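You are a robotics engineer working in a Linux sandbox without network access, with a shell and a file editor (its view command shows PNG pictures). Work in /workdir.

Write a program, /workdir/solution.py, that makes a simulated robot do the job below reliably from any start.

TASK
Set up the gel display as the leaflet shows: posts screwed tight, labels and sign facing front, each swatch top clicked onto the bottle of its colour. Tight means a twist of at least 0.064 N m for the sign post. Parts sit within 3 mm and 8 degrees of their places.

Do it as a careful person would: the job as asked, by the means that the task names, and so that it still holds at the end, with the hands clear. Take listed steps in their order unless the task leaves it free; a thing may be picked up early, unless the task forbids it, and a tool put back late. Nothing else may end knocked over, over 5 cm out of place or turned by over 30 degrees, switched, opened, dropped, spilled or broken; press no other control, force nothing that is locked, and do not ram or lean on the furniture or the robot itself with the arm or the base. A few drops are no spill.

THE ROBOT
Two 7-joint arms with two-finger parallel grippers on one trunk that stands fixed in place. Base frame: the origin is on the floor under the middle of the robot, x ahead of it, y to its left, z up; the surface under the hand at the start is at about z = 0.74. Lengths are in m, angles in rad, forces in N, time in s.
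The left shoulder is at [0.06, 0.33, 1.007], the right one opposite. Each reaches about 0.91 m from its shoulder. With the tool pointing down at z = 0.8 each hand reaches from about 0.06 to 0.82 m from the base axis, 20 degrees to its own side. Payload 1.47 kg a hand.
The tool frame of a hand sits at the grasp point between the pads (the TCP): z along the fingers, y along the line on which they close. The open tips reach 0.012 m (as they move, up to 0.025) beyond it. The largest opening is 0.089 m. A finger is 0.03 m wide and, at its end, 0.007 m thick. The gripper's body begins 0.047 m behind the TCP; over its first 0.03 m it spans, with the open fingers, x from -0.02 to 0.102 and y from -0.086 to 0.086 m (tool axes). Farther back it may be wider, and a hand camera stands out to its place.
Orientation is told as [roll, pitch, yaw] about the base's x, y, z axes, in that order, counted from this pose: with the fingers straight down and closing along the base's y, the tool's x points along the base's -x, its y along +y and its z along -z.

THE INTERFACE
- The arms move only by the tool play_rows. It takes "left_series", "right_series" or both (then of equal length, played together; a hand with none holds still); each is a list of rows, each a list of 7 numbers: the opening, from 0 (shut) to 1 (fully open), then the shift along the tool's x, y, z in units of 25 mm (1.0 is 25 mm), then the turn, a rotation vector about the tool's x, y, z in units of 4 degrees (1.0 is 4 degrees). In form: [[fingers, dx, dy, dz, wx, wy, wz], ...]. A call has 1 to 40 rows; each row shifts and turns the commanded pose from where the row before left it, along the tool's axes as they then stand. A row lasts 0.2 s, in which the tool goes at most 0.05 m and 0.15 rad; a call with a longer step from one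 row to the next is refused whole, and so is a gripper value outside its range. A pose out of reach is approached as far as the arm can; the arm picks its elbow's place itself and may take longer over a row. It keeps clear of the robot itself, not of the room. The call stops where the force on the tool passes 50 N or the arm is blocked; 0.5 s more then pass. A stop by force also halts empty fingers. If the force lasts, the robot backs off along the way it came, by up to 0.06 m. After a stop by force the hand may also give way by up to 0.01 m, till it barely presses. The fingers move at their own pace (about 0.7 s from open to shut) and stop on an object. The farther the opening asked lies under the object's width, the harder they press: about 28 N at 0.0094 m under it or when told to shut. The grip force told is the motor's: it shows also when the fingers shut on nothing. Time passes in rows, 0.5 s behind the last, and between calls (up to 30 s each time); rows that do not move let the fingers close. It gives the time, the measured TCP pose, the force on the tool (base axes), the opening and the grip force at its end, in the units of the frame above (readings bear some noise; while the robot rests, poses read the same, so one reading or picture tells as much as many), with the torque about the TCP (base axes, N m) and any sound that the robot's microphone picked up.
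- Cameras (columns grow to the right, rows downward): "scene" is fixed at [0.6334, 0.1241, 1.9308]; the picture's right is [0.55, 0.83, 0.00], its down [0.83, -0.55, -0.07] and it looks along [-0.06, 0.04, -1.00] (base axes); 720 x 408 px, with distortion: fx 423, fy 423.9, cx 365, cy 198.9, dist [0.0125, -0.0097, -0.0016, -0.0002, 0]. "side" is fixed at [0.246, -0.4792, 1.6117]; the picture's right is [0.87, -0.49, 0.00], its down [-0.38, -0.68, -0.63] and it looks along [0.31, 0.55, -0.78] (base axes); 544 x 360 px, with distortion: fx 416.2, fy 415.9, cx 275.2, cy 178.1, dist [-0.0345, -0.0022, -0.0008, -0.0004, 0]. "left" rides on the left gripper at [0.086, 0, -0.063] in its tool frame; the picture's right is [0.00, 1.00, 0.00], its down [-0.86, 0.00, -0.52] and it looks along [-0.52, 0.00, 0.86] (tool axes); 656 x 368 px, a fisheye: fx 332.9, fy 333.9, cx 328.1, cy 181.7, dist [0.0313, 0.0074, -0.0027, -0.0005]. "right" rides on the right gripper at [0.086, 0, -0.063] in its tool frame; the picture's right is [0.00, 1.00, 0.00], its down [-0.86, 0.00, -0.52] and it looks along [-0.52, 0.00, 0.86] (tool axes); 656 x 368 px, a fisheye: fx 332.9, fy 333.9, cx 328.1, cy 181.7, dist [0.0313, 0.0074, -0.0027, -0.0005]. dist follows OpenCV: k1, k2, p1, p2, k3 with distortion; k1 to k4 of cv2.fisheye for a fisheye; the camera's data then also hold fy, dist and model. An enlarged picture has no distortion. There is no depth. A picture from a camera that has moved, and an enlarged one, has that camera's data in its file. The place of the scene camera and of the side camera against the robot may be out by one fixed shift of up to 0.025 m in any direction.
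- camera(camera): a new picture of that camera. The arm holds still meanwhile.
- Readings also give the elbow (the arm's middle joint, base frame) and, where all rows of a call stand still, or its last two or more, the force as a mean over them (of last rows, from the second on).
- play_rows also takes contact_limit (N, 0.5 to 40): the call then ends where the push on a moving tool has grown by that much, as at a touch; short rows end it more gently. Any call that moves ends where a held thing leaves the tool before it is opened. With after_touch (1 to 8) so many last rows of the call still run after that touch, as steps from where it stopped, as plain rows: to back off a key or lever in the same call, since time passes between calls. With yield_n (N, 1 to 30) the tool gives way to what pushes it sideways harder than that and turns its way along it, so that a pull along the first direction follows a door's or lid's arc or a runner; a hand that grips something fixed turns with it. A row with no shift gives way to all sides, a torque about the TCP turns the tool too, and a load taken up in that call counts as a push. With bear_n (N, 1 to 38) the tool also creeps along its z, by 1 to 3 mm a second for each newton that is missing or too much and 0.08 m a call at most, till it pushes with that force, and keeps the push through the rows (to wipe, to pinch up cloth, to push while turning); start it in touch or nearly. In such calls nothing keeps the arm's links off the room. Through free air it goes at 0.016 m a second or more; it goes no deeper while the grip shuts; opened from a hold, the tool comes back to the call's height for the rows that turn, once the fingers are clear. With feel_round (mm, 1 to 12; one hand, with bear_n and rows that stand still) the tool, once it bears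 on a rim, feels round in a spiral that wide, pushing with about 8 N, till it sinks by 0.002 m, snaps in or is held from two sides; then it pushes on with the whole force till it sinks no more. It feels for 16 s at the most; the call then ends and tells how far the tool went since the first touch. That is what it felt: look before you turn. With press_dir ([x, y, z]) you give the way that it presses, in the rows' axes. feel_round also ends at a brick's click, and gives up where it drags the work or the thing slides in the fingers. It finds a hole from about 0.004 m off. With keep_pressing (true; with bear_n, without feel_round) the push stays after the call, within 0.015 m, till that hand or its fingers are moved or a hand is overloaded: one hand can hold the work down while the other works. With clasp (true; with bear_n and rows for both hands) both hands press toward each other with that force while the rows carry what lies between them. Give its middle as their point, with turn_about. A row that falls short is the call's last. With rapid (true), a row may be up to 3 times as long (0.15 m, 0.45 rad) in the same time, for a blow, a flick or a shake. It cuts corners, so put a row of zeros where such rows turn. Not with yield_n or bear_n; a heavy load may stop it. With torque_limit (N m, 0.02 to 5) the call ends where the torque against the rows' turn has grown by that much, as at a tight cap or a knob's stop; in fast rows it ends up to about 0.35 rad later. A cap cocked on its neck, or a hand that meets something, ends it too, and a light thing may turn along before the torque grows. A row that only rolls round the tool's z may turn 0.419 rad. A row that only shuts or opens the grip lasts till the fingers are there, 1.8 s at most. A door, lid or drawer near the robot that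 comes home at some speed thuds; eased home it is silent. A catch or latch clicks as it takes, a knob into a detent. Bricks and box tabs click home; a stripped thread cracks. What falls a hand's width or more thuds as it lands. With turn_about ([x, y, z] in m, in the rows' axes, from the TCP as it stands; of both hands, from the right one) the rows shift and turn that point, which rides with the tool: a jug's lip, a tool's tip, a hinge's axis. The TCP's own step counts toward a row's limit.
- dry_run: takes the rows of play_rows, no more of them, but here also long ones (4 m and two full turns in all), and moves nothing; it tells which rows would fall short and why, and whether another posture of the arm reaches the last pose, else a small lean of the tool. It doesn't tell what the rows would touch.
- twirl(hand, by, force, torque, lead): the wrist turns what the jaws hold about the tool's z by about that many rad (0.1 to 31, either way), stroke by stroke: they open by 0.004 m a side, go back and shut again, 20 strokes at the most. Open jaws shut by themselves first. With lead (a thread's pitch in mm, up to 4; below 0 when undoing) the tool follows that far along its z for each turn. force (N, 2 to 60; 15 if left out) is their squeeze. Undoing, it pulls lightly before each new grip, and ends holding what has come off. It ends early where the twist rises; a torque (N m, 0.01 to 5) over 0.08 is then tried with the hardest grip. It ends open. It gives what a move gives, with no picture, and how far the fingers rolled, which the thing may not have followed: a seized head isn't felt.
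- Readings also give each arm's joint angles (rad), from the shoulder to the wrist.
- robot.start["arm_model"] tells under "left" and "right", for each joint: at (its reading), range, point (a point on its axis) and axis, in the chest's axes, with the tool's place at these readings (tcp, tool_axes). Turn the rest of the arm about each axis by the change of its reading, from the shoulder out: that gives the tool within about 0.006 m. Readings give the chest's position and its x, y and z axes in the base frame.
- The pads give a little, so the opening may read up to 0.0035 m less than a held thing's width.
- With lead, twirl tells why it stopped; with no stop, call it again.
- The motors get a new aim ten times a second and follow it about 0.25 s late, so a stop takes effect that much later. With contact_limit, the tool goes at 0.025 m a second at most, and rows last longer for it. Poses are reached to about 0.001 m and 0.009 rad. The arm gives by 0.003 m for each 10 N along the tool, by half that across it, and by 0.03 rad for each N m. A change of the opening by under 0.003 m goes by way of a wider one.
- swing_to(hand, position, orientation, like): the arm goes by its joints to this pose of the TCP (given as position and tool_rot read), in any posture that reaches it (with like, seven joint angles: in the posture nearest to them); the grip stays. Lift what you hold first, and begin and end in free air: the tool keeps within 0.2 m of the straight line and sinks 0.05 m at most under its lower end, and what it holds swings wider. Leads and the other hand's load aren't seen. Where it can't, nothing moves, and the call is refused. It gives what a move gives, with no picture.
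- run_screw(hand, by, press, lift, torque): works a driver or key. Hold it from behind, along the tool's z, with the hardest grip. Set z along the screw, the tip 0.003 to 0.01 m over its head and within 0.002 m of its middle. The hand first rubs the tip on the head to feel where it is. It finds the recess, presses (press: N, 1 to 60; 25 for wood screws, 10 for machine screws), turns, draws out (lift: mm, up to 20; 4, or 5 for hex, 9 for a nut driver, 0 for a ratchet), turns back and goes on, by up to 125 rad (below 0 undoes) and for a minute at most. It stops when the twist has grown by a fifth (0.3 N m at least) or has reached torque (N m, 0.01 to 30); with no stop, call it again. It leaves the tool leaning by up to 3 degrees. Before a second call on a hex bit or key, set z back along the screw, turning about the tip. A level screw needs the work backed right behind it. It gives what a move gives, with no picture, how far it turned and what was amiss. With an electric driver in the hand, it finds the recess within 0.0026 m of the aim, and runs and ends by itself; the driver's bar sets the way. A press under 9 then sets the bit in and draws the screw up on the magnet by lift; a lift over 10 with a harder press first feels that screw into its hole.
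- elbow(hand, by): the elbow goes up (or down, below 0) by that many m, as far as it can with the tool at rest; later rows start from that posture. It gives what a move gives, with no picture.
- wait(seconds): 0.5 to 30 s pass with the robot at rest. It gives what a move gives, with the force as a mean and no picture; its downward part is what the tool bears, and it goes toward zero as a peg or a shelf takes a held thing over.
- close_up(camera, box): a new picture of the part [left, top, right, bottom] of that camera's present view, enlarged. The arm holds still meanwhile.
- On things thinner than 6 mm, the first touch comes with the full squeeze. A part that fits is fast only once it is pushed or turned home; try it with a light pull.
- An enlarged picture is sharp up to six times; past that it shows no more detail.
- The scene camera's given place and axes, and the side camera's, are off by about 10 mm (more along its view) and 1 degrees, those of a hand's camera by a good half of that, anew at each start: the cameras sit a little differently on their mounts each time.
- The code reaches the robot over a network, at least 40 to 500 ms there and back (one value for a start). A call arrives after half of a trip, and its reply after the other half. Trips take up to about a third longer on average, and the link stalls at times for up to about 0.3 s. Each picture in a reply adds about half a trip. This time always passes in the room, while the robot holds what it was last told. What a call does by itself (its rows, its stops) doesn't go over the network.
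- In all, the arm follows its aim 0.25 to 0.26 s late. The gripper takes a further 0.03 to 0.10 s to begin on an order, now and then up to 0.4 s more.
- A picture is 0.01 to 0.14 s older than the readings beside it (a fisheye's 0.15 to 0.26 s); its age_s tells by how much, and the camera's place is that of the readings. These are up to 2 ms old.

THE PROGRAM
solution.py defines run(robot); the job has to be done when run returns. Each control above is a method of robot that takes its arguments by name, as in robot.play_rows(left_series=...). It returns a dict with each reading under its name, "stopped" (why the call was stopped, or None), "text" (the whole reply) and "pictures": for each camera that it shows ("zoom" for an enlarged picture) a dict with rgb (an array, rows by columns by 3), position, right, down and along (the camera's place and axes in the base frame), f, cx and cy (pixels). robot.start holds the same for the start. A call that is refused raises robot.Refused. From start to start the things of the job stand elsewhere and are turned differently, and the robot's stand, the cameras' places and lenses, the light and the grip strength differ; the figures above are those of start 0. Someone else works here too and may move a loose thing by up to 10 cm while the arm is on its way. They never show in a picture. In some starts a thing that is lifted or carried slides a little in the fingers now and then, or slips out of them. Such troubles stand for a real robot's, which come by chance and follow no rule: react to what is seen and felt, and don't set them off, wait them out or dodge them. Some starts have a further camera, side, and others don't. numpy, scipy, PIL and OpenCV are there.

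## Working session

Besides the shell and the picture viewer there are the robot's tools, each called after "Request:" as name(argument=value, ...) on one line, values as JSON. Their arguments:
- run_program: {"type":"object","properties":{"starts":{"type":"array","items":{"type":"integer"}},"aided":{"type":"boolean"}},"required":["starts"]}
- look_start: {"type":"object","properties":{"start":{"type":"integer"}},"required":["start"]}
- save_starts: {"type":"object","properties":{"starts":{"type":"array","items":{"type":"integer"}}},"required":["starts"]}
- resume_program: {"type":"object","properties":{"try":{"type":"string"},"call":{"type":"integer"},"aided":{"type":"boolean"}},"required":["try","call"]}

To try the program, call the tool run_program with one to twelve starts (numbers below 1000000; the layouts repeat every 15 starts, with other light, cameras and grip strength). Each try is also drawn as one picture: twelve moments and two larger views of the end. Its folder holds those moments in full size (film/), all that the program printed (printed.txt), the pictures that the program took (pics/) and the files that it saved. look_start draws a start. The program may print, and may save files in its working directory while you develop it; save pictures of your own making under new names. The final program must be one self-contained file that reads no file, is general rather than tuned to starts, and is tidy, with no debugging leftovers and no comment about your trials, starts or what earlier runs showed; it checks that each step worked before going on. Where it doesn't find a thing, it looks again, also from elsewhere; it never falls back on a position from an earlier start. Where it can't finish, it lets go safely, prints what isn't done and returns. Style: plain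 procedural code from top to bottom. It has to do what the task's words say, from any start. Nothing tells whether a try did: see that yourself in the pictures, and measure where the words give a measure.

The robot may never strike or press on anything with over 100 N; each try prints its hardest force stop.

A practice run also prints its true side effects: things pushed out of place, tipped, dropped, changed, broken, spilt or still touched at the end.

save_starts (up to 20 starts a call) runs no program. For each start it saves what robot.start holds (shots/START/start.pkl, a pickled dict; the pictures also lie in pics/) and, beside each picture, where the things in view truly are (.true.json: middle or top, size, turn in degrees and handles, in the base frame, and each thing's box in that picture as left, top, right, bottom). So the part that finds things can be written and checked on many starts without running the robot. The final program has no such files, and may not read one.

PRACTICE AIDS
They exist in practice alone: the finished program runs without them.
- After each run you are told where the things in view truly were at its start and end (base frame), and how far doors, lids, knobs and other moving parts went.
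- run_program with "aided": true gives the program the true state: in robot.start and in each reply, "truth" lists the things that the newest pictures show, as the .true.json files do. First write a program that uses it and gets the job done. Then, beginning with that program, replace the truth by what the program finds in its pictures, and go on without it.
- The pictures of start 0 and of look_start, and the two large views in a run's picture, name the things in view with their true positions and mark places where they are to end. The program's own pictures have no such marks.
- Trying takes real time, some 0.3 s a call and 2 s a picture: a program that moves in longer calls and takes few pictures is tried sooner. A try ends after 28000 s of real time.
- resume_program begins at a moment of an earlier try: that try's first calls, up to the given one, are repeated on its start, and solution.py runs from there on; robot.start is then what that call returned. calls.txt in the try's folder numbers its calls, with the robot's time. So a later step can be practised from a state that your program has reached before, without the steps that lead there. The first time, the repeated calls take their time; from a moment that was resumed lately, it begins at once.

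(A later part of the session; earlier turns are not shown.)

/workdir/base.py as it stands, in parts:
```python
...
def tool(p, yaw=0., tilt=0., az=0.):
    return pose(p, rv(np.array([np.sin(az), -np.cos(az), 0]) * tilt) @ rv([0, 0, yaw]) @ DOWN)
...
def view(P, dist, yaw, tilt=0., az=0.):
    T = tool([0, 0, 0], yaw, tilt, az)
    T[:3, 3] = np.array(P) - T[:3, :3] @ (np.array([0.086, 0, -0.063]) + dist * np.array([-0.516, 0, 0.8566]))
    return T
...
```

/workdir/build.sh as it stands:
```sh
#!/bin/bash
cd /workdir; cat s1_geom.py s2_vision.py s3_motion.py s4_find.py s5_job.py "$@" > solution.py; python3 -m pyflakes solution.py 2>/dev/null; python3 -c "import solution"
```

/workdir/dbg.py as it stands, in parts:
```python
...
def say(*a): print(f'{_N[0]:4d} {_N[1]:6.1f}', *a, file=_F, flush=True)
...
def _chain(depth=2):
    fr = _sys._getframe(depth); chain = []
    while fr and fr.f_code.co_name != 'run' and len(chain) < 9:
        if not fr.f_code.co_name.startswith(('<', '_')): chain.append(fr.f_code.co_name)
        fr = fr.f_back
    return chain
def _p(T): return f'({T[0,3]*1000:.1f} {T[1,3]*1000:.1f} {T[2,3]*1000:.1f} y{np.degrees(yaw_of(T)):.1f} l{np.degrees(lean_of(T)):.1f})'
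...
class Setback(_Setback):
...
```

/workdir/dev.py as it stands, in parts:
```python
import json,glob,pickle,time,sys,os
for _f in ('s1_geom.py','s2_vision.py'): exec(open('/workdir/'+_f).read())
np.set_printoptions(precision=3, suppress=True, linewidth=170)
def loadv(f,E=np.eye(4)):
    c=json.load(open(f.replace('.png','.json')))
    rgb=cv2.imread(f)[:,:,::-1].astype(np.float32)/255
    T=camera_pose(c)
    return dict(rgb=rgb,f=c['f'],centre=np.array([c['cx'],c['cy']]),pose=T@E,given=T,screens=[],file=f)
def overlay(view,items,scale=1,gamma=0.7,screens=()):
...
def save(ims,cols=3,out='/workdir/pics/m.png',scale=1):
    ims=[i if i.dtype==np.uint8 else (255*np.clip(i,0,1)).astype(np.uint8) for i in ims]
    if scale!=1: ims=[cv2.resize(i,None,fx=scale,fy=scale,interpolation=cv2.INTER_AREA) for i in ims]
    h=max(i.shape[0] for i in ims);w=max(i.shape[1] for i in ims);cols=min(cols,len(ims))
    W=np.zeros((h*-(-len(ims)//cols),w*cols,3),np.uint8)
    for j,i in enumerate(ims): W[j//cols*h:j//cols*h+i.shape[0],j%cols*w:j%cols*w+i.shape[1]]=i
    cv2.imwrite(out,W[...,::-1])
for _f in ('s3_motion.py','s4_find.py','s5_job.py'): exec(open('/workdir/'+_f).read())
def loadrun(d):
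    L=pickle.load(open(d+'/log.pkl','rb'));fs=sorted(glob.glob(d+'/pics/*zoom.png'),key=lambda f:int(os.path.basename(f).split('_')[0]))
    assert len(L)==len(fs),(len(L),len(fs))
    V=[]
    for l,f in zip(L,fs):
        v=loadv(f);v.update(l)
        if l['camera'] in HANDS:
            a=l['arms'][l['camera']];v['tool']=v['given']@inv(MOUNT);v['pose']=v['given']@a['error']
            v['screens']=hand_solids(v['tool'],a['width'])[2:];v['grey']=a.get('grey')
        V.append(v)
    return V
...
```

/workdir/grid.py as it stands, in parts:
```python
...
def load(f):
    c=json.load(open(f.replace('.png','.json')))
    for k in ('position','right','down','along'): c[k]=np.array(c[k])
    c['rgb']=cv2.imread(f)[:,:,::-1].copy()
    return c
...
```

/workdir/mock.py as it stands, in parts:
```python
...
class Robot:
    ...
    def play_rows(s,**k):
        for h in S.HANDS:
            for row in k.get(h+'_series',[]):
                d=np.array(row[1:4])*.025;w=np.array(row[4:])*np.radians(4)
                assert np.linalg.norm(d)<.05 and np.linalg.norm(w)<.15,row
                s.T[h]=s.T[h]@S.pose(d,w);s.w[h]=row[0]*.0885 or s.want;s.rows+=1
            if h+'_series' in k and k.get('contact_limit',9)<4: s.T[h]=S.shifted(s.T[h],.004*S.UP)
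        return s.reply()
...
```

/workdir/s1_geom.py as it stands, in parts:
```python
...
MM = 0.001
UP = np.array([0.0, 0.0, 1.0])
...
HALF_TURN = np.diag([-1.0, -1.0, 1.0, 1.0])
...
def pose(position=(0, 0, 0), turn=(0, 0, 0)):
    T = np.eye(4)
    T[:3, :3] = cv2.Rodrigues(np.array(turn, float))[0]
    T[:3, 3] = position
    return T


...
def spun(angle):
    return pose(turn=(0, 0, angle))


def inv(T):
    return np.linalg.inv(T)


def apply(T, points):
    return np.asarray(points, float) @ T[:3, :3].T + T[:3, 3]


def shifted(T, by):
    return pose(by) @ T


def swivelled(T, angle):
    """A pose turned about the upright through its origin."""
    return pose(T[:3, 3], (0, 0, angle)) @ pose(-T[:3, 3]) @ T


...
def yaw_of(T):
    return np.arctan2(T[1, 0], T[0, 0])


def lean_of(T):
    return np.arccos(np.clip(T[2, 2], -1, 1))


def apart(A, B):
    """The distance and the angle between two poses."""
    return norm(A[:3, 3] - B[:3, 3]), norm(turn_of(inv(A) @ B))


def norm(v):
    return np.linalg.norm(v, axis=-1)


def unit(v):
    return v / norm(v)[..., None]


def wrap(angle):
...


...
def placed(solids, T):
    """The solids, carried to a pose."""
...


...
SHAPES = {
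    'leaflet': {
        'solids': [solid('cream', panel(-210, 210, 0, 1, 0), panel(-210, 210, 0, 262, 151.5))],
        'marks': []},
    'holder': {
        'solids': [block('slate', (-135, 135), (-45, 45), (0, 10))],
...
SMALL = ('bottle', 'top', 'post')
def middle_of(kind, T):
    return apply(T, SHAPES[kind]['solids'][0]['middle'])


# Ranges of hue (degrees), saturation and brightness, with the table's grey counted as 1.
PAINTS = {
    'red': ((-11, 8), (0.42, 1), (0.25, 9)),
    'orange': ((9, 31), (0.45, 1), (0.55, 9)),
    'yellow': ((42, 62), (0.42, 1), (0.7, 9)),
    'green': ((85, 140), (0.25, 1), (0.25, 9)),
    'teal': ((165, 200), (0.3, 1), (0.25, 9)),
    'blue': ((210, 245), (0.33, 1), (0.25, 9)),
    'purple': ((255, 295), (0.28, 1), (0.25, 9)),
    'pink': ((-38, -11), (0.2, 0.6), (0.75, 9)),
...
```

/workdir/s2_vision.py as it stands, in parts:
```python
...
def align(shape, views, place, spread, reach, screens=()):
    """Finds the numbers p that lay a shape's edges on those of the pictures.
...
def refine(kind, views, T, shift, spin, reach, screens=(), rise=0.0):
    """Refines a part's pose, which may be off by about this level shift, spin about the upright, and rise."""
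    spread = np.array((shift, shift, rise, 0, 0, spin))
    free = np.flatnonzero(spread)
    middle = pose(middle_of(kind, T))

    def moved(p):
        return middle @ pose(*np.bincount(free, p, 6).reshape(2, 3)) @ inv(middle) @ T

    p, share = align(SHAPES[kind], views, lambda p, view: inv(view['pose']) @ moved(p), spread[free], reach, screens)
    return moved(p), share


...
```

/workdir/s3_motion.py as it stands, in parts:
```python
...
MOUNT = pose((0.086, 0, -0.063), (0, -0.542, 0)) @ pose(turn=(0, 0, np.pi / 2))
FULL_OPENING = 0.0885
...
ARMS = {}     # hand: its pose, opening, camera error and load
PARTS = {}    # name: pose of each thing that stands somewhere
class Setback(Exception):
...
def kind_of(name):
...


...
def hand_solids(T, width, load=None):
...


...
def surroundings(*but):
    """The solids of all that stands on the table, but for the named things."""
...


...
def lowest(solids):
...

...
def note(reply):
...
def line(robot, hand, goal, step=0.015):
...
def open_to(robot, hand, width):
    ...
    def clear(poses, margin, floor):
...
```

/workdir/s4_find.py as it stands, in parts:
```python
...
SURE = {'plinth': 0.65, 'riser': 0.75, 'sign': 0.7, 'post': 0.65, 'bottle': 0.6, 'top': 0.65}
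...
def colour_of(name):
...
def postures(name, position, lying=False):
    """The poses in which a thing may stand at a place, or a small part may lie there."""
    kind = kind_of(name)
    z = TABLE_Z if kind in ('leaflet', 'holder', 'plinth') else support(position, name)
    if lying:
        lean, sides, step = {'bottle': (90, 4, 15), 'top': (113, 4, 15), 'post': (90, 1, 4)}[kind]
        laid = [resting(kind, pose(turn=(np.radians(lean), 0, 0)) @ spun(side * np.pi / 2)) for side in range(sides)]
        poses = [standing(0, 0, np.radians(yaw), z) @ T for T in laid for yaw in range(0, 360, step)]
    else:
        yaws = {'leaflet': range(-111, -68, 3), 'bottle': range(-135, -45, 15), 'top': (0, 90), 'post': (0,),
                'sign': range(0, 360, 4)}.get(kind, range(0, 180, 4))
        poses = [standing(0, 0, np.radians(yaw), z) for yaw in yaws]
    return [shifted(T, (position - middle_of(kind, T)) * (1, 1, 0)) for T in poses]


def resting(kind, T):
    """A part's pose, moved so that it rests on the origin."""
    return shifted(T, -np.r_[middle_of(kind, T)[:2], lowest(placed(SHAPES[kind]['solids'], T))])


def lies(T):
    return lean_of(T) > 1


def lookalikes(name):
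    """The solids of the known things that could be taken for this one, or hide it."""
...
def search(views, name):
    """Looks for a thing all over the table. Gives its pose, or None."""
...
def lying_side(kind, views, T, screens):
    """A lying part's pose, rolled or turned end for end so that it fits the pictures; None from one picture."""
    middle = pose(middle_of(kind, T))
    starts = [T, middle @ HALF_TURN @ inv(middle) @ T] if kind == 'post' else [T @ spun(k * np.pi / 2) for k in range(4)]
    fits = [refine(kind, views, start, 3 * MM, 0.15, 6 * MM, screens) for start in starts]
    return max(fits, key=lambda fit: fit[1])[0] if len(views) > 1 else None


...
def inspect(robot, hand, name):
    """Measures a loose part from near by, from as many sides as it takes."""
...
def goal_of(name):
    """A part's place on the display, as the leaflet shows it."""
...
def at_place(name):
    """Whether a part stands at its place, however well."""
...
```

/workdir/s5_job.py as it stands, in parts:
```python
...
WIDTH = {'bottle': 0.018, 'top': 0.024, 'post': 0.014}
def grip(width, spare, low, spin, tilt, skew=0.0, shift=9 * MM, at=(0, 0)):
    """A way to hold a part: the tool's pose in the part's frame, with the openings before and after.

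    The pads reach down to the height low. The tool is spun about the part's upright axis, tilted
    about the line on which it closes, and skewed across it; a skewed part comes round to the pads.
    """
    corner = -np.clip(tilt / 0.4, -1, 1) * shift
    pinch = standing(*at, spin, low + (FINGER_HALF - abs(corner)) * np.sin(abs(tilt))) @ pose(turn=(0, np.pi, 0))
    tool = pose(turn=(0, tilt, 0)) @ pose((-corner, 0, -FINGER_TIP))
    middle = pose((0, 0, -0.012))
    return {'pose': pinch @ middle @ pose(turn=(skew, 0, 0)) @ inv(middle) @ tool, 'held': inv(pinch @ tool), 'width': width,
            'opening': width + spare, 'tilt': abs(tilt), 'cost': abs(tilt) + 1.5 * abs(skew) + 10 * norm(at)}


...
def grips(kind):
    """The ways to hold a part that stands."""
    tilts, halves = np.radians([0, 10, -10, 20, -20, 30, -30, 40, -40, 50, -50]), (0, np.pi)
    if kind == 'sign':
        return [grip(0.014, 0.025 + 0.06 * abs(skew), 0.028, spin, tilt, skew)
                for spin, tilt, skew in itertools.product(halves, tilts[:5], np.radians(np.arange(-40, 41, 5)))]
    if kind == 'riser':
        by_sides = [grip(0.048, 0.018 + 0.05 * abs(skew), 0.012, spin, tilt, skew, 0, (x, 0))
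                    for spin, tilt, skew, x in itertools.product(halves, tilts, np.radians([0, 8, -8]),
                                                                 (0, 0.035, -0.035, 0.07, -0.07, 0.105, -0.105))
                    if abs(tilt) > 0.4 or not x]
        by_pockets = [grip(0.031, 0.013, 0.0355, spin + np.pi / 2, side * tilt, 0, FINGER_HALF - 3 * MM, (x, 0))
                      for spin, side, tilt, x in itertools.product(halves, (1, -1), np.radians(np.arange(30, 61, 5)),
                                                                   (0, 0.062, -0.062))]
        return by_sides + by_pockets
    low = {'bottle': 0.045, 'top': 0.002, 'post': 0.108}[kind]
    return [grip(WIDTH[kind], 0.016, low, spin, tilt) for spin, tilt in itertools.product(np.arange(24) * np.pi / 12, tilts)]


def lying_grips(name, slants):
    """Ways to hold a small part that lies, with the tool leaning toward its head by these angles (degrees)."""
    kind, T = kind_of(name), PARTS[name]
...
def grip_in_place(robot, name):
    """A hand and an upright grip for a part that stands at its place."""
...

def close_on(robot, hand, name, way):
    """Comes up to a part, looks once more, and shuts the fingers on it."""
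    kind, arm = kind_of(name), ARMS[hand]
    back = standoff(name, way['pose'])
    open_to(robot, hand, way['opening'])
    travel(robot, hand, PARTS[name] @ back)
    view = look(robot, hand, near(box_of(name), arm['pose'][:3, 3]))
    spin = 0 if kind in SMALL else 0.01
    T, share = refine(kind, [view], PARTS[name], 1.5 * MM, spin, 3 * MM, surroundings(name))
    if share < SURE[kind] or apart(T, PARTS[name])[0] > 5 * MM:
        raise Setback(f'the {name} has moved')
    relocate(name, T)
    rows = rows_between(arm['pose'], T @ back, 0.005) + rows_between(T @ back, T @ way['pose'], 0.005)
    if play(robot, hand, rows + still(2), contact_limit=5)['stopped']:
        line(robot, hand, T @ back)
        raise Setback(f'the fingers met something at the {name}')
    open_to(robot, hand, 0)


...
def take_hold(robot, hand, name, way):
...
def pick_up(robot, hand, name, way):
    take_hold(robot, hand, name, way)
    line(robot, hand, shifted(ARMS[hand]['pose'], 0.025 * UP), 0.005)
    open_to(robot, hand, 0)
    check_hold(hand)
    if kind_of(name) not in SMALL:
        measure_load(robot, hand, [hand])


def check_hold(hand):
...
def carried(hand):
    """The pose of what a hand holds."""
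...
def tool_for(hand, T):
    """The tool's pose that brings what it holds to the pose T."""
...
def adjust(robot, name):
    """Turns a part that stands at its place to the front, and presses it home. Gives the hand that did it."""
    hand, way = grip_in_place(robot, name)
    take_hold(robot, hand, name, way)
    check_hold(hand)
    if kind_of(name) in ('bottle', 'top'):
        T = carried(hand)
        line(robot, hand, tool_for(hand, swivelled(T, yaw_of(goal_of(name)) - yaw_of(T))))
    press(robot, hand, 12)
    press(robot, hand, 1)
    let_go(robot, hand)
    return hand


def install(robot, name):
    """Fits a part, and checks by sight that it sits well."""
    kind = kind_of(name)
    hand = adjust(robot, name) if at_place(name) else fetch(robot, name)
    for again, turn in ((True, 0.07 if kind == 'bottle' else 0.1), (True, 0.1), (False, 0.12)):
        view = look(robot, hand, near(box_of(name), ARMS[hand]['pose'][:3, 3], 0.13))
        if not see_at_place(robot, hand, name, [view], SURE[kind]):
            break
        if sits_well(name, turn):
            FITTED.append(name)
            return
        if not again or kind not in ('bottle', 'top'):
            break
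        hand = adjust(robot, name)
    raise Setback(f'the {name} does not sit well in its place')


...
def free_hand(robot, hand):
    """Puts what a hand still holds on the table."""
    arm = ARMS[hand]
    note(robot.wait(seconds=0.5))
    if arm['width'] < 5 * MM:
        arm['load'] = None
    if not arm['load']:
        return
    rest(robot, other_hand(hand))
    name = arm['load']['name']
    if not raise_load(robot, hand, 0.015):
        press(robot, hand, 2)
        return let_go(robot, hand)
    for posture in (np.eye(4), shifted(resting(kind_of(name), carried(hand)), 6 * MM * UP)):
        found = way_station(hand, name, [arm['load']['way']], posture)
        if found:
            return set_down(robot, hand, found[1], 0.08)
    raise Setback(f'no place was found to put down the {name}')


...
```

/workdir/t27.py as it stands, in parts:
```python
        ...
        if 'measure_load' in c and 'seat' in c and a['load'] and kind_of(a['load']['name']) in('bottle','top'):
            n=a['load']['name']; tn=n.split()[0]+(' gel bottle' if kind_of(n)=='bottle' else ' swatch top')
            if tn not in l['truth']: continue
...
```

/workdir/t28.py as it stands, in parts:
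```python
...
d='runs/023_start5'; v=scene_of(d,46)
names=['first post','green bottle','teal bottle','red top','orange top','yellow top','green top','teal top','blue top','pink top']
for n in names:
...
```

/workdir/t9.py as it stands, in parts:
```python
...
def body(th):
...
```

```bash
cd /workdir && cat > t31.py <<'E'
from dev import *
from multiprocessing import Pool
def one(d):
    L=pickle.load(open(d+'/log.pkl','rb'));fs=sorted(glob.glob(d+'/pics/*zoom.png'),key=lambda f:int(os.path.basename(f).split('_')[0]));out=[]
    for k,(l,f) in enumerate(zip(L,fs)):
        if 'measure_load' not in l['chain'] or 'seat' not in l['chain']: continue
        a=l['arms'][l['camera']];ld=a['load']
        if not ld or kind_of(ld['name']) not in('top','bottle'): continue
        kind=kind_of(ld['name']);tn=ld['name'].replace(' top',' swatch top').replace(' bottle',' gel bottle')
        if tn not in l['truth']: continue
        v=loadv(f);tool=v['given']@inv(MOUNT);v['pose']=v['given']@a['error'];v['screens']=hand_solids(tool,a['width'])[2:]
        PARTS.clear();PARTS.update(l['parts'])
        pads,down=pose((0,0,.015)),unit(-UP@tool[:3,:3]*(1,0,1))
        def held(p):
            shift=p[0]*down+(0,p[1],0)
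            return pads@pose(shift,(p[2],p[3],0))@inv(pads)@ld['pose']@spun(p[4])
        p,share=align(SHAPES[kind],[v],lambda p,view:inv(view['pose'])@tool@held(p),(3*MM,.3*MM,.004,.03,.08),6*MM,surroundings())
        t=np.radians(l['truth'][tn]['yaw']);e0=wrap(yaw_of(tool@ld['pose'])-t);e1=wrap(yaw_of(tool@held(p))-t)
        eye=apply(inv(tool@ld['pose']),v['pose'][:3,3])
        out.append((kind,np.degrees(e0),np.degrees(e1),share,np.degrees(np.arctan2(eye[0],-eye[1])),d[-11:],k+1))
    return out
with Pool(2) as p: R=sum(p.map(one,sorted(glob.glob('runs/02[124]_start*'))),[])
pickle.dump(R,open('t31.pkl','wb'))
for kind in('top','bottle'):
    A=np.array([r[1:5] for r in R if r[0]==kind]);print(kind,len(A),'before rms/max',A[:,0].std().round(2),abs(A[:,0]).max().round(1),'after',A[:,1].std().round(2),abs(A[:,1]).max().round(1))
for r in sorted([r for r in R if r[0]=='top'],key=lambda r:abs(r[4])): print(f'{r[4]:.0f}:{r[1]:.1f}>{r[2]:.1f}',end='  ')
print()
for r in R:
    if r[0]=='bottle' and abs(r[2])>1.7: print(r)
E
export OMP_NUM_THREADS=1; time python3 t31.py
```

```text
top 44 before rms/max 1.58 6.6 after 1.47 4.5
bottle 117 before rms/max 1.64 7.1 after 1.71 6.3
13:1.9>1.1  -18:1.9>-0.2  29:-1.9>0.9  29:-0.8>-1.1  -58:-0.7>-0.8  -62:1.1>-0.4  -78:0.1>0.8  105:-1.0>1.2  -107:1.4>-1.3  -110:1.0>1.8  -110:-0.1>-1.1  117:-0.1>-0.8  -117:-0.3>1.4  119:1.6>1.0  -122:0.3>0.4  -122:-0.9>-1.4  -125:0.2>0.5  -133:-0.3>1.8  -138:2.1>1.3  147:-1.8>-0.2  148:-3.6>-0.7  150:-0.8>0.2  150:-1.8>0.7  150:-0.0>0.7  151:-1.6>-0.5  151:-1.8>-0.5  151:-0.5>-0.9  -151:-2.3>-1.0  -152:2.2>-1.0  162:0.1>0.8  163:-0.2>0.7  164:-3.0>1.6  165:-0.1>3.5  166:-0.0>2.4  166:-0.1>4.5  167:0.2>2.4  167:0.3>3.4  167:0.5>2.5  -169:-0.7>-0.6  176:-0.6>1.2  177:0.7>3.2  178:-0.4>0.9  179:-6.6>2.2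  -180:-0.0>-1.9  
('bottle', np.float64(0.45406383946166623), np.float64(2.0589034317083277), np.float64(0.9873417721518988), np.float64(-167.1508287567588), '/021_start1', 65)
('bottle', np.float64(0.06629132309317312), np.float64(2.0340924136360963), np.float64(0.9903846153846154), np.float64(-90.95796320145735), '021_start11', 61)
('bottle', np.float64(-3.0052777210534427), np.float64(-2.0003143267238257), np.float64(0.8155339805825242), np.float64(177.48125642700433), '/021_start4', 52)
('bottle', np.float64(0.15901716253756149), np.float64(2.9127145396951346), np.float64(0.9292929292929293), np.float64(-152.39125388160525), '/021_start4', 58)
('bottle', np.float64(-0.02544634704485633), np.float64(-3.361299518881483), np.float64(0.8952380952380953), np.float64(162.60548216095734), '/021_start4', 66)
('bottle', np.float64(3.1016988446145213), np.float64(3.19866949437207), np.float64(0.9320388349514563), np.float64(-152.42706037411023), '/021_start4', 99)
('bottle', np.float64(-2.655347116364624), np.float64(-5.23401537559425), np.float64(0.9318181818181818), np.float64(-167.41044274364882), '/021_start4', 109)
('bottle', np.float64(-0.21766735704110238), np.float64(3.279181615969723), np.float64(0.9514563106796117), np.float64(-72.96320813070118), '/021_start7', 55)
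('bottle', np.float64(0.5237588400278413), np.float64(-2.646748816322212), np.float64(0.9626168224299065), np.float64(164.6947909195154), '022_start10', 124)
('bottle', np.float64(-6.322274174719775), np.float64(-1.9038121161157344), np.float64(1.0), np.float64(-178.81492900707028), '022_start12', 69)
('bottle', np.float64(0.1760492491433716), np.float64(2.8111128679100905), np.float64(0.9292035398230089), np.float64(178.1158730061099), '022_start13', 44)
('bottle', np.float64(-0.5623942778896083), np.float64(6.157199496203519), np.float64(0.9626168224299065), np.float64(-166.89523436999306), '022_start13', 49)
('bottle', np.float64(0.00013942430453333098), np.float64(3.318647894118235), np.float64(0.9423076923076923), np.float64(-151.88360844038553), '022_start13', 87)
('bottle', np.float64(0.18561306195030483), np.float64(5.644388638095706), np.float64(0.9438202247191011), np.float64(-166.90380995049154), '022_start13', 92)
('bottle', np.float64(0.18131114143851063), np.float64(2.3016043703458644), np.float64(0.9902912621359223), np.float64(-149.10421894853386), '022_start14', 96)
('bottle', np.float64(-0.4481267657115089), np.float64(5.648440060480633), np.float64(0.9240506329113924), np.float64(-164.10259195470752), '022_start14', 101)
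('bottle', np.float64(-0.19705101337161787), np.float64(-1.828044971574409), np.float64(0.9620253164556962), np.float64(150.89577958704555), '022_start14', 114)
('bottle', np.float64(3.1295502767624392), np.float64(2.1904170281247404), np.float64(0.9770114942528736), np.float64(164.008799304154), '/024_start3', 107)
('bottle', np.float64(0.28295119171520783), np.float64(4.360000851594415), np.float64(0.8947368421052632), np.float64(-179.07343866499485), '/024_start5', 61)
('bottle', np.float64(0.039665972043255115), np.float64(1.9895110688580966), np.float64(0.9134615384615384), np.float64(-164.0751205213303), '/024_start5', 66)
('bottle', np.float64(-0.8226882966646528), np.float64(6.317484583449336), np.float64(0.9038461538461539), np.float64(-149.07244689259758), '/024_start5', 101)
('bottle', np.float64(0.02718264772438863), np.float64(4.546370143433749), np.float64(0.9560439560439561), np.float64(-164.08721790028608), '/024_start5', 112)
real	0m5.249s
user	0m7.952s
sys	0m0.272s
```

```bash
cd /workdir && cat > t32.py <<'E'
from dev import *
from multiprocessing import Pool
def hv(l,f):
    a=l['arms'][l['camera']];v=loadv(f);tool=v['given']@inv(MOUNT);v['pose']=v['given']@a['error'];v['screens']=hand_solids(tool,a['width'])[2:];v['grey']=a['grey'];return v
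def one(d):
    L=pickle.load(open(d+'/log.pkl','rb'));fs=sorted(glob.glob(d+'/pics/*zoom.png'),key=lambda f:int(os.path.basename(f).split('_')[0]));out=[]
    for k,(l,f) in enumerate(zip(L,fs)):
        if 'close_on' not in l['chain'] or not l['fits'] or l['fits'][0][0]!='top' or 'inspect' not in L[k-1]['chain']: continue
        T=l['fits'][0][1];name=min((n for n in l['parts'] if 'top' in n),key=lambda n:apart(l['parts'][n],T)[0]);tn=name.replace(' top',' swatch top')
        if tn not in l['truth']: continue
        PARTS.clear();PARTS.update(l['parts']);sc=surroundings(name)
        j=k-1
        while 'inspect' in L[j-1]['chain']: j-=1
        V=[hv(L[i],fs[i]) for i in range(j,k)];c=hv(l,f)
        t=np.radians(l['truth'][tn]['yaw']);e=lambda T:np.degrees(wrap(yaw_of(T)-t))
        A=refine('top',V,PARTS[name],MM,.1,1.5*MM,sc)[0];B=refine('top',[c],T,MM,.05,3*MM,sc)[0];C=refine('top',V+[c],A,MM,.1,1.5*MM,sc)[0]
        out.append((e(T),e(A),e(B),e(C),(e(A)+e(B))/2))
    return out
with Pool(2) as p: R=np.array(sum(p.map(one,sorted(glob.glob('runs/02[124]_start*'))),[]))
print(len(R),np.sqrt((R**2).mean(0)),abs(R).max(0));print(R[abs(R).max(1)>2.7].round(1))
E
export OMP_NUM_THREADS=1; time python3 t32.py
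```

```text
48 [1.506 1.381 1.911 1.131 1.053] [5.509 5.061 4.151 3.91  2.883]
[[-2.8 -2.8  2.  -0.7 -0.4]
 [ 1.3  1.3 -3.9  0.4 -1.3]
 [ 0.8  0.8  4.   1.6  2.4]
 [-0.3 -0.3  3.1  1.   1.4]
 [ 0.6  0.6  3.7  1.4  2.2]
 [ 1.1  1.2 -3.4  0.8 -1.1]
 [-3.  -2.2  1.2 -0.3 -0.5]
 [-0.7 -0.7  4.2 -0.8  1.7]
 [ 3.1  0.   1.8  1.1  0.9]
 [-0.9 -0.8  4.1  0.2  1.6]
 [-0.4 -0.3  3.9  0.6  1.8]
 [-5.5 -5.1  1.2 -2.2 -1.9]
 [-2.1 -2.1 -3.6 -3.9 -2.9]]
real	0m5.786s
user	0m9.144s
sys	0m0.363s
```

```bash
cd /workdir && cat > ed.py <<'E'
def rep(f,*pairs):
    s=open('/workdir/'+f).read()
    for a,b in zip(pairs[::2],pairs[1::2]):
        assert s.count(a)==1,(f,s.count(a),a)
        s=s.replace(a,b)
    open('/workdir/'+f,'w').write(s)
E
python3 - <<'E'
from ed import rep
rep('s4_find.py','''def resting(kind, T):
    """A part's pose, moved so that it rests on the origin."""
    return shifted(T, -np.r_[middle_of(kind, T)[:2], lowest(placed(SHAPES[kind]['solids'], T))])


def lies(T):
    return lean_of(T) > 1


''','',
'''        lean, sides, step = {'bottle': (90, 4, 15), 'top': (113, 4, 15), 'post': (90, 1, 4)}[kind]
        laid = [resting(kind, pose(turn=(np.radians(lean), 0, 0)) @ spun(side * np.pi / 2)) for side in range(sides)]
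''','''        leans, sides, step = {'bottle': ([90], 4, 15), 'top': ([92, 113], 4, 20), 'post': ([90], 1, 4)}[kind]
        laid = [resting(kind, pose(turn=(lean, 0, 0)) @ spun(side * np.pi / 2))
                for lean in np.radians(leans) for side in range(sides)]
''',
'''    middle = pose(middle_of(kind, T))
    starts = [T, middle @ HALF_TURN @ inv(middle) @ T] if kind == 'post' else [T @ spun(k * np.pi / 2) for k in range(4)]
    fits = [refine(kind, views, start, 3 * MM, 0.15, 6 * MM, screens) for start in starts]
''','''    sides = {'bottle': 4, 'top': 8}.get(kind)
    turns = [T @ spun(2 * np.pi * k / sides) for k in range(sides)] if sides else [T, HALF_TURN @ T]
    fits = [refine(kind, views, shifted(resting(kind, turned), foot_of(kind, T)), 3 * MM, 0.2, 6 * MM, screens)
            for turned in turns]
''')
rep('s1_geom.py','''def norm(v):''','''def lies(T):
    return lean_of(T) > 1


def norm(v):''',
'''    return apply(T, SHAPES[kind]['solids'][0]['middle'])
''','''    return apply(T, SHAPES[kind]['solids'][0]['middle'])


def foot_of(kind, T):
    """The point under a part's middle that is level with its lowest corner."""
    return np.r_[middle_of(kind, T)[:2], min(apply(T, body['corners'])[:, 2].min() for body in SHAPES[kind]['solids'])]


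def resting(kind, T):
    """A part's pose, moved so that it rests on the origin."""
    return shifted(T, -foot_of(kind, T))
''')
rep('s2_vision.py','''    spread = np.array((shift, shift, rise, 0, 0, spin))
    free = np.flatnonzero(spread)
    middle = pose(middle_of(kind, T))

    def moved(p):
        return middle @ pose(*np.bincount(free, p, 6).reshape(2, 3)) @ inv(middle) @ T
''','''    tumble = spin if kind == 'top' and lies(T) else 0    # a top lies at any lean and roll
    spread = np.array((shift, shift, rise, spin, tumble, tumble))
    free, foot, level = np.flatnonzero(spread), foot_of(kind, T), np.cross(UP, T[:3, 2])

    def moved(p):
        *by, yaw, lean, roll = np.bincount(free, p, 6)
        return shifted(resting(kind, spun(yaw) @ pose(turn=lean * level) @ T @ spun(roll)), foot + by)
''')
rep('s5_job.py','''    low = {'bottle': 0.045, 'top': 0.002, 'post': 0.108}[kind]
    return [grip(WIDTH[kind], 0.016, low, spin, tilt) for spin, tilt in itertools.product(np.arange(24) * np.pi / 12, tilts)]
''','''    low = {'bottle': 0.045, 'top': 0.002, 'post': 0.108}[kind]
    centred = [grip(WIDTH[kind], 0.016, low, spin, tilt) for spin, tilt in itertools.product(np.arange(24) * np.pi / 12, tilts)]
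    by_edge = [grip(WIDTH[kind], 0.012, low, spin, 0, at=side * np.array((np.cos(spin), np.sin(spin))))
               for spin, side in itertools.product(np.arange(48) * np.pi / 24, (0.0105, -0.0105))]
    return centred + by_edge
''',
"""'cost': abs(tilt) + 1.5 * abs(skew) + 10 * norm(at)}""","""'cost': abs(tilt) + 1.5 * abs(skew) + 3 * np.sqrt(norm(at))}""",
'''    spin = 0 if kind in SMALL else 0.01
    T, share = refine(kind, [view], PARTS[name], 1.5 * MM, spin, 3 * MM, surroundings(name))
    if share < SURE[kind] or apart(T, PARTS[name])[0] > 5 * MM:
        raise Setback(f'the {name} has moved')
''','''    spin = {'post': 0, 'bottle': 0, 'top': 0.05}.get(kind, 0.01)
    T, share = refine(kind, [view], PARTS[name], 1.5 * MM, spin, 3 * MM, surroundings(name))
    if share < SURE[kind] or apart(T, PARTS[name])[0] > 5 * MM:
        raise Setback(f'the {name} has moved')
    if kind == 'top' and not lies(T):    # this look and the earlier ones tell its turn equally well
        T = swivelled(T, wrap(yaw_of(PARTS[name]) - yaw_of(T)) / 2)
''',
'''    hand, way = grip_in_place(robot, name)
    take_hold(robot, hand, name, way)
    check_hold(hand)
    if kind_of(name) in ('bottle', 'top'):
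        T = carried(hand)
        line(robot, hand, tool_for(hand, swivelled(T, yaw_of(goal_of(name)) - yaw_of(T))))
''','''    pair = [part for part in (f'{colour_of(name)} top', f'{colour_of(name)} bottle') if at_place(part)]
    name = pair[0] if pair else name
    hand, way = grip_in_place(robot, name)
    take_hold(robot, hand, name, way)
    check_hold(hand)
    if pair:    # a clicked top and its bottle turn as one
        turn = np.mean([wrap(yaw_of(PARTS['plinth']) - yaw_of(PARTS.get(part, carried(hand)))) for part in pair])
        line(robot, hand, tool_for(hand, swivelled(carried(hand), turn)))
        PARTS.update({part: swivelled(PARTS[part], turn) for part in pair[1:]})
''',
'''    for again, turn in ((True, 0.07 if kind == 'bottle' else 0.1), (True, 0.1), (False, 0.12)):
''','''    for again, turn in ((True, 0.06 if kind == 'bottle' else 0.12), (True, 0.12), (False, 0.12)):
''',
'''    if arm['width'] < 5 * MM:
        arm['load'] = None
    if not arm['load']:
        return
''','''    if not arm['load'] or arm['width'] < 5 * MM:
        arm['load'] = None
        return open_to(robot, hand, max(arm['width'], 0.04))
''')
E
./build.sh; cat > t33.py <<'E'
from dev import *
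import dev
def hv(l,f):
    a=l['arms'][l['camera']];v=loadv(f);tool=v['given']@inv(MOUNT);v['pose']=v['given']@a['error'];v['screens']=hand_solids(tool,a['width'])[2:];v['grey']=a['grey'];return v
def seq(d,name,ks):
    L=pickle.load(open(d+'/log.pkl','rb'));fs=sorted(glob.glob(d+'/pics/*zoom.png'),key=lambda f:int(os.path.basename(f).split('_')[0]))
    PARTS.clear();PARTS.update(L[ks[0]-1]['parts']);V=[hv(L[k-1],fs[k-1]) for k in ks];it=iter(V);used=[]
    def la(*a,**k): used.append(next(it));return used[-1]
    dev.look_at=la;t0=time.time()
    try: inspect(None,'left',name);e=''
    except (Setback,StopIteration) as x: e=repr(x)
    T=PARTS[name];k=kind_of(name)
    print(name,e,len(used),'lean',round(np.degrees(lean_of(T))),[round(refine(k,[v],T,MM,0,3*MM,surroundings(name))[1],2) for v in V],round(time.time()-t0,1))
    return [overlay(v,[(k,T)]) for v in V]
ims=seq('runs/024_start9','pink top',[148,149,150,151])
import re
for l in open('runs/023_start5/debug.txt'):
    m=re.search(r'VIEW (\w+ \w+) .* (\d+)$',l)
    if m and int(m[2])<70: print(l.strip()[12:])
save(ims,4,scale=.4)
E
python3 t33.py
```

```text
pink top  2 lean 89 [np.float64(0.89), np.float64(0.93), np.float64(0.62), np.float64(0.54)] 1.2
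IEW orange top (355.0 -228.0 740.0 y0.0 l0.0) 47
IEW teal top (402.0 175.0 740.0 y0.0 l0.0) 50
IEW pink top (485.0 -29.0 740.0 y0.0 l0.0) 53
IEW teal bottle (434.0 154.0 740.0 y-120.0 l0.0) 56
```

View /workdir/pics/m.png

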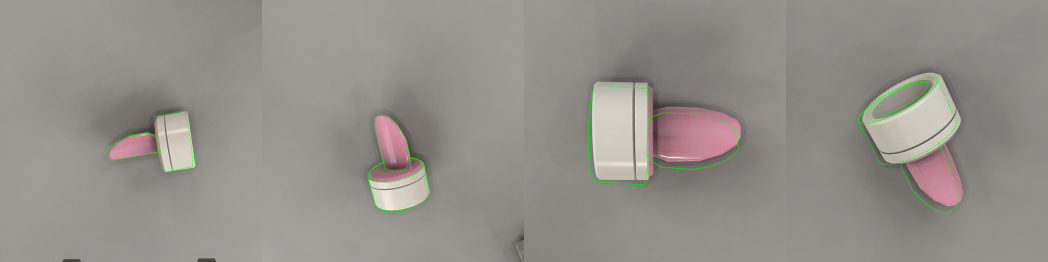

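```bash
cd /workdir && python3 - <<'E'
from ed import rep
rep('s5_job.py',"""    spin = {'post': 0, 'bottle': 0, 'top': 0.05}.get(kind, 0.01)
    T, share = refine(kind, [view], PARTS[name], 1.5 * MM, spin""","""    spin = 0.2 if lies(PARTS[name]) else {'post': 0, 'bottle': 0, 'top': 0.05}.get(kind, 0.01)
    T, share = refine(kind, [view], PARTS[name], 1.5 * MM, spin""")
E
cat > e13.py <<'E'

# practice only: let parts fall on the way
_move, _DROPPED, _RNG = move, set(), []
_CHANCE = {'post': .4, 'riser': .7, 'bottle': .3, 'top': .4, 'sign': 1}
def move(robot, hand, rows):
    arm = ARMS[hand]
    if not _RNG: _RNG.append(np.random.default_rng(int(abs(robot.start['left_position'][0]) * 1e4) + _SEED))
    if arm['load'] and _chain()[0] == 'travel' and arm['load']['name'] not in _DROPPED and len(rows) > 12:
        name = arm['load']['name']; _DROPPED.add(name)
        if _RNG[0].random() < _CHANCE[kind_of(name)]:
            k = int(_RNG[0].uniform(2, .6 * len(rows))); w = min(1, (arm['width'] + .008) / FULL_OPENING)
            series = [[arm['opening'] if j < k else w, *map(float, row)] for j, row in enumerate(rows[:k + 3])]
            r = note(robot.play_rows(**{hand + '_series': series})); at = carried(hand)
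            open_to(robot, hand, 0); say('DROP', name, 'row', k, 'of', len(rows), _p(at), r.get('heard'), arm['width'])
            raise Setback('dropped')
    return _move(robot, hand, rows)
_SEED = 0
E
./build.sh dbg.py e13.py
```

```text
(no output)
```

Request:
run_program(starts=[13,2,7,12], aided=true)

```text
start 13: the program ran to its end; ended at 941 s after 274 calls; force stops 0; side effects: none; picture: runs/025_start13/film.png
truly, at the start (base frame, m): display plinth middle [0.491, 0.022, 0.757], turned -172.0 degrees; display sign middle [0.795, -0.212, 0.777], turned -91.0 degrees; display riser middle [0.905, 0.254, 0.761], turned -1.0 degrees; red gel bottle middle [0.747, 0.378, 0.776], turned -72.0 degrees; orange gel bottle middle [0.528, 0.246, 0.776], turned -92.0 degrees; yellow gel bottle middle [0.705, 0.085, 0.776], turned 97.0 degrees; green gel bottle middle [0.548, 0.451, 0.776], turned 26.0 degrees; teal gel bottle middle [0.686, 0.186, 0.776], turned -65.0 degrees; blue gel bottle middle [0.697, 0.253, 0.776], turned -67.0 degrees; purple gel bottle middle [0.589, 0.312, 0.776], turned -95.0 degrees; pink gel bottle middle [0.581, 0.382, 0.776], turned -74.0 degrees; sign post middle [0.74, -0.166, 0.829], turned -91.0 degrees; sign post middle [0.739, -0.256, 0.829], turned -91.0 degrees; red swatch top middle [0.517, -0.264, 0.758], turned 30.0 degrees; orange swatch top middle [0.753, -0.388, 0.758], turned -74.0 degrees; yellow swatch top middle [0.623, -0.113, 0.758], turned -163.0 degrees
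truly, at the end (base frame, m): display plinth middle [0.491, 0.022, 0.757], turned -172.0 degrees; display sign middle [0.795, -0.212, 0.777], turned -91.0 degrees; display riser middle [0.605, 0.248, 0.761], turned 47.0 degrees; red gel bottle middle [0.747, 0.378, 0.776], turned -72.0 degrees; orange gel bottle middle [0.495, 0.299, 0.755], turned -138.0 degrees; yellow gel bottle middle [0.705, 0.085, 0.776], turned 97.0 degrees; green gel bottle middle [0.548, 0.451, 0.776], turned 26.0 degrees; teal gel bottle middle [0.686, 0.186, 0.776], turned -65.0 degrees; blue gel bottle middle [0.697, 0.253, 0.776], turned -67.0 degrees; purple gel bottle middle [0.586, 0.314, 0.776], turned -97.0 degrees; pink gel bottle middle [0.581, 0.382, 0.776], turned -74.0 degrees; sign post middle [0.391, -0.054, 0.842], turned -59.0 degrees; sign post middle [0.608, -0.022, 0.842], turned -78.0 degrees; red swatch top middle [0.517, -0.264, 0.758], turned 30.0 degrees; orange swatch top middle [0.753, -0.388, 0.758], turned -74.0 degrees; yellow swatch top middle [0.623, -0.113, 0.758], turned -163.0 degrees
Setback: dropped
Setback: dropped
Setback: the riser is not where it was seen
Setback: the riser is not where it was seen
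Setback: the riser is not where it was seen
Setback: the riser is not where it was seen
Not done: riser, red bottle, orange bottle, yellow bottle, green bottle, red top, orange top, yellow top, green top, teal bottle, blue bottle, purple bottle, pink bottle, teal top, blue top, purple top, pink top, sign

start 2: the program ran to its end; ended at 1198 s after 360 calls; force stops 0; side effects: none; picture: runs/025_start2/film.png
truly, at the start (base frame, m): display plinth middle [0.576, 0.031, 0.757], turned -16.0 degrees; display sign middle [0.799, -0.321, 0.777], turned -95.0 degrees; display riser middle [0.882, 0.39, 0.761], turned 151.0 degrees; red gel bottle middle [0.697, 0.377, 0.776], turned -65.0 degrees; orange gel bottle middle [0.552, 0.199, 0.776], turned -118.0 degrees; yellow gel bottle middle [0.774, 0.19, 0.776], turned 42.0 degrees; green gel bottle middle [0.618, 0.44, 0.776], turned -133.0 degrees; teal gel bottle middle [0.634, 0.277, 0.776], turned -78.0 degrees; blue gel bottle middle [0.703, 0.265, 0.776], turned -88.0 degrees; purple gel bottle middle [0.515, 0.258, 0.776], turned -147.0 degrees; pink gel bottle middle [0.639, 0.354, 0.776], turned -118.0 degrees; sign post middle [0.747, -0.271, 0.829], turned -95.0 degrees; sign post middle [0.739, -0.361, 0.829], turned -95.0 degrees; red swatch top middle [0.528, -0.292, 0.758], turned -168.0 degrees; orange swatch top middle [0.595, -0.273, 0.758], turned -84.0 degrees; yellow swatch top middle [0.659, -0.142, 0.758], turned -88.0 degrees
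truly, at the end (base frame, m): display plinth middle [0.466, 0.028, 0.757], turned -14.0 degrees; display sign middle [0.799, -0.321, 0.777], turned -95.0 degrees; display riser middle [0.692, 0.391, 0.764], turned 116.0 degrees; red gel bottle middle [0.856, 0.463, 0.755], turned -82.0 degrees; orange gel bottle middle [0.552, 0.199, 0.776], turned -118.0 degrees; yellow gel bottle middle [0.774, 0.19, 0.776], turned 42.0 degrees; green gel bottle middle [0.618, 0.44, 0.776], turned -133.0 degrees; teal gel bottle middle [0.638, 0.272, 0.776], turned -70.0 degrees; blue gel bottle middle [0.698, 0.262, 0.776], turned -74.0 degrees; purple gel bottle middle [0.515, 0.258, 0.776], turned -147.0 degrees; pink gel bottle middle [0.612, 0.3, 0.755], turned 115.0 degrees; sign post middle [0.588, 0.06, 0.842], turned -68.0 degrees; sign post middle [0.374, 0.115, 0.842], turned -15.0 degrees; red swatch top middle [0.528, -0.292, 0.758], turned -168.0 degrees; orange swatch top middle [0.595, -0.273, 0.758], turned -84.0 degrees; yellow swatch top middle [0.659, -0.142, 0.758], turned -88.0 degrees
Setback: dropped
Setback: the second post is not where it was seen
Setback: dropped
Setback: the riser is not where it was seen
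Setback: the riser is not where it was seen
Setback: the riser is not where it was seen
Setback: the riser is not where it was seen
Not done: riser, red bottle, orange bottle, yellow bottle, green bottle, red top, orange top, yellow top, green top, teal bottle, blue bottle, purple bottle, pink bottle, teal top, blue top, purple top, pink top, sign

start 7: the program ran to its end; ended at 1698 s after 564 calls; force stops 0; side effects: none; picture: runs/025_start7/film.png
truly, at the start (base frame, m): display plinth middle [0.533, 0.041, 0.757], turned 85.0 degrees; display sign middle [0.814, -0.228, 0.777], turned -92.0 degrees; display riser middle [0.799, 0.145, 0.761], turned 80.0 degrees; red gel bottle middle [0.555, 0.303, 0.776], turned -74.0 degrees; orange gel bottle middle [0.635, 0.291, 0.776], turned -118.0 degrees; yellow gel bottle middle [0.688, 0.111, 0.776], turned -54.0 degrees; green gel bottle middle [0.624, 0.453, 0.776], turned -99.0 degrees; teal gel bottle middle [0.608, 0.23, 0.776], turned -52.0 degrees; blue gel bottle middle [0.709, 0.258, 0.776], turned -108.0 degrees; purple gel bottle middle [0.555, 0.408, 0.776], turned 73.0 degrees; pink gel bottle middle [0.698, 0.371, 0.776], turned -168.0 degrees; sign post middle [0.759, -0.181, 0.829], turned -92.0 degrees; sign post middle [0.757, -0.271, 0.829], turned -92.0 degrees; red swatch top middle [0.508, -0.176, 0.758], turned -125.0 degrees; orange swatch top middle [0.693, -0.369, 0.758], turned -68.0 degrees; yellow swatch top middle [0.703, -0.091, 0.758], turned -91.0 degrees
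truly, at the end (base frame, m): display plinth middle [0.497, 0.023, 0.757], turned 99.0 degrees; display sign middle [0.814, -0.228, 0.777], turned -92.0 degrees; display riser middle [0.479, 0.02, 0.783], turned -81.0 degrees; red gel bottle middle [0.493, -0.072, 0.832], turned 99.0 degrees; orange gel bottle middle [0.484, -0.011, 0.832], turned 100.0 degrees; yellow gel bottle middle [0.695, 0.033, 0.755], turned 56.0 degrees; green gel bottle middle [0.624, 0.453, 0.776], turned -99.0 degrees; teal gel bottle middle [0.43, 0.279, 0.776], turned 0.0 degrees; blue gel bottle middle [0.768, 0.248, 0.755], turned -101.0 degrees; purple gel bottle middle [0.555, 0.408, 0.776], turned 73.0 degrees; pink gel bottle middle [0.698, 0.371, 0.776], turned -168.0 degrees; sign post middle [0.42, 0.122, 0.842], turned -35.0 degrees; sign post middle [0.454, -0.095, 0.842], turned -75.0 degrees; red swatch top middle [0.508, -0.176, 0.758], turned -125.0 degrees; orange swatch top middle [0.693, -0.369, 0.758], turned -68.0 degrees; yellow swatch top middle [0.398, -0.22, 0.748], turned 20.0 degrees
Setback: dropped
Setback: the riser has slid in the left hand
Setback: dropped
Setback: dropped
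Setback: the yellow top is not where it was seen
Setback: dropped
Setback: the fingers met something at the yellow top
Setback: no grip was found for the yellow bottle
Not done: yellow bottle, green bottle, red top, orange top, yellow top, green top, teal bottle, blue bottle, purple bottle, pink bottle, teal top, blue top, purple top, pink top, sign

start 12: the program ran to its end; ended at 2793 s after 1019 calls; force stops 0; side effects: none; picture: runs/025_start12/film.png
truly, at the start (base frame, m): display plinth middle [0.517, 0.016, 0.757], turned -6.0 degrees; display sign middle [0.797, -0.217, 0.777], turned -91.0 degrees; display riser middle [0.769, 0.326, 0.761], turned -83.0 degrees; red gel bottle middle [0.68, 0.373, 0.776], turned 64.0 degrees; orange gel bottle middle [0.498, 0.242, 0.776], turned 146.0 degrees; yellow gel bottle middle [0.817, 0.146, 0.776], turned -50.0 degrees; green gel bottle middle [0.608, 0.467, 0.776], turned -57.0 degrees; teal gel bottle middle [0.639, 0.202, 0.776], turned -62.0 degrees; blue gel bottle middle [0.613, 0.274, 0.776], turned -94.0 degrees; purple gel bottle middle [0.676, 0.265, 0.776], turned -80.0 degrees; pink gel bottle middle [0.619, 0.387, 0.776], turned -79.0 degrees; sign post middle [0.741, -0.171, 0.829], turned -91.0 degrees; sign post middle [0.74, -0.261, 0.829], turned -91.0 degrees; red swatch top middle [0.492, -0.289, 0.758], turned -84.0 degrees; orange swatch top middle [0.665, -0.397, 0.758], turned -60.0 degrees; yellow swatch top middle [0.639, -0.115, 0.758], turned -81.0 degrees
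truly, at the end (base frame, m): display plinth middle [0.47, 0.008, 0.757], turned -4.0 degrees; display sign middle [0.665, -0.182, 0.747], turned -77.0 degrees; display riser middle [0.472, 0.026, 0.783], turned -4.0 degrees; red gel bottle middle [0.379, 0.032, 0.832], turned -7.0 degrees; orange gel bottle middle [0.441, 0.028, 0.832], turned -2.0 degrees; yellow gel bottle middle [0.503, 0.023, 0.832], turned -4.0 degrees; green gel bottle middle [0.565, 0.018, 0.832], turned -4.0 degrees; teal gel bottle middle [0.374, -0.031, 0.79], turned -4.0 degrees; blue gel bottle middle [0.436, -0.036, 0.79], turned -5.0 degrees; purple gel bottle middle [0.498, -0.041, 0.79], turned -5.0 degrees; pink gel bottle middle [0.559, -0.045, 0.79], turned -5.0 degrees; sign post middle [0.585, 0.061, 0.842], turned -46.0 degrees; sign post middle [0.365, 0.077, 0.842], turned -42.0 degrees; red swatch top middle [0.379, 0.032, 0.876], turned -4.0 degrees; orange swatch top middle [0.441, 0.028, 0.876], turned -2.0 degrees; yellow swatch top middle [0.503, 0.023, 0.876], turned -4.0 degrees
Setback: dropped
Setback: dropped
Setback: dropped
Setback: the left hand was stopped: stopped in row 24 (left hand): the held thing left the tool; th
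Setback: dropped
Setback: dropped
Setback: dropped
Setback: dropped
Setback: the sign was not seen
Setback: the sign was not seen
Setback: the sign was not seen
Setback: the sign was not seen
Not done: sign
```

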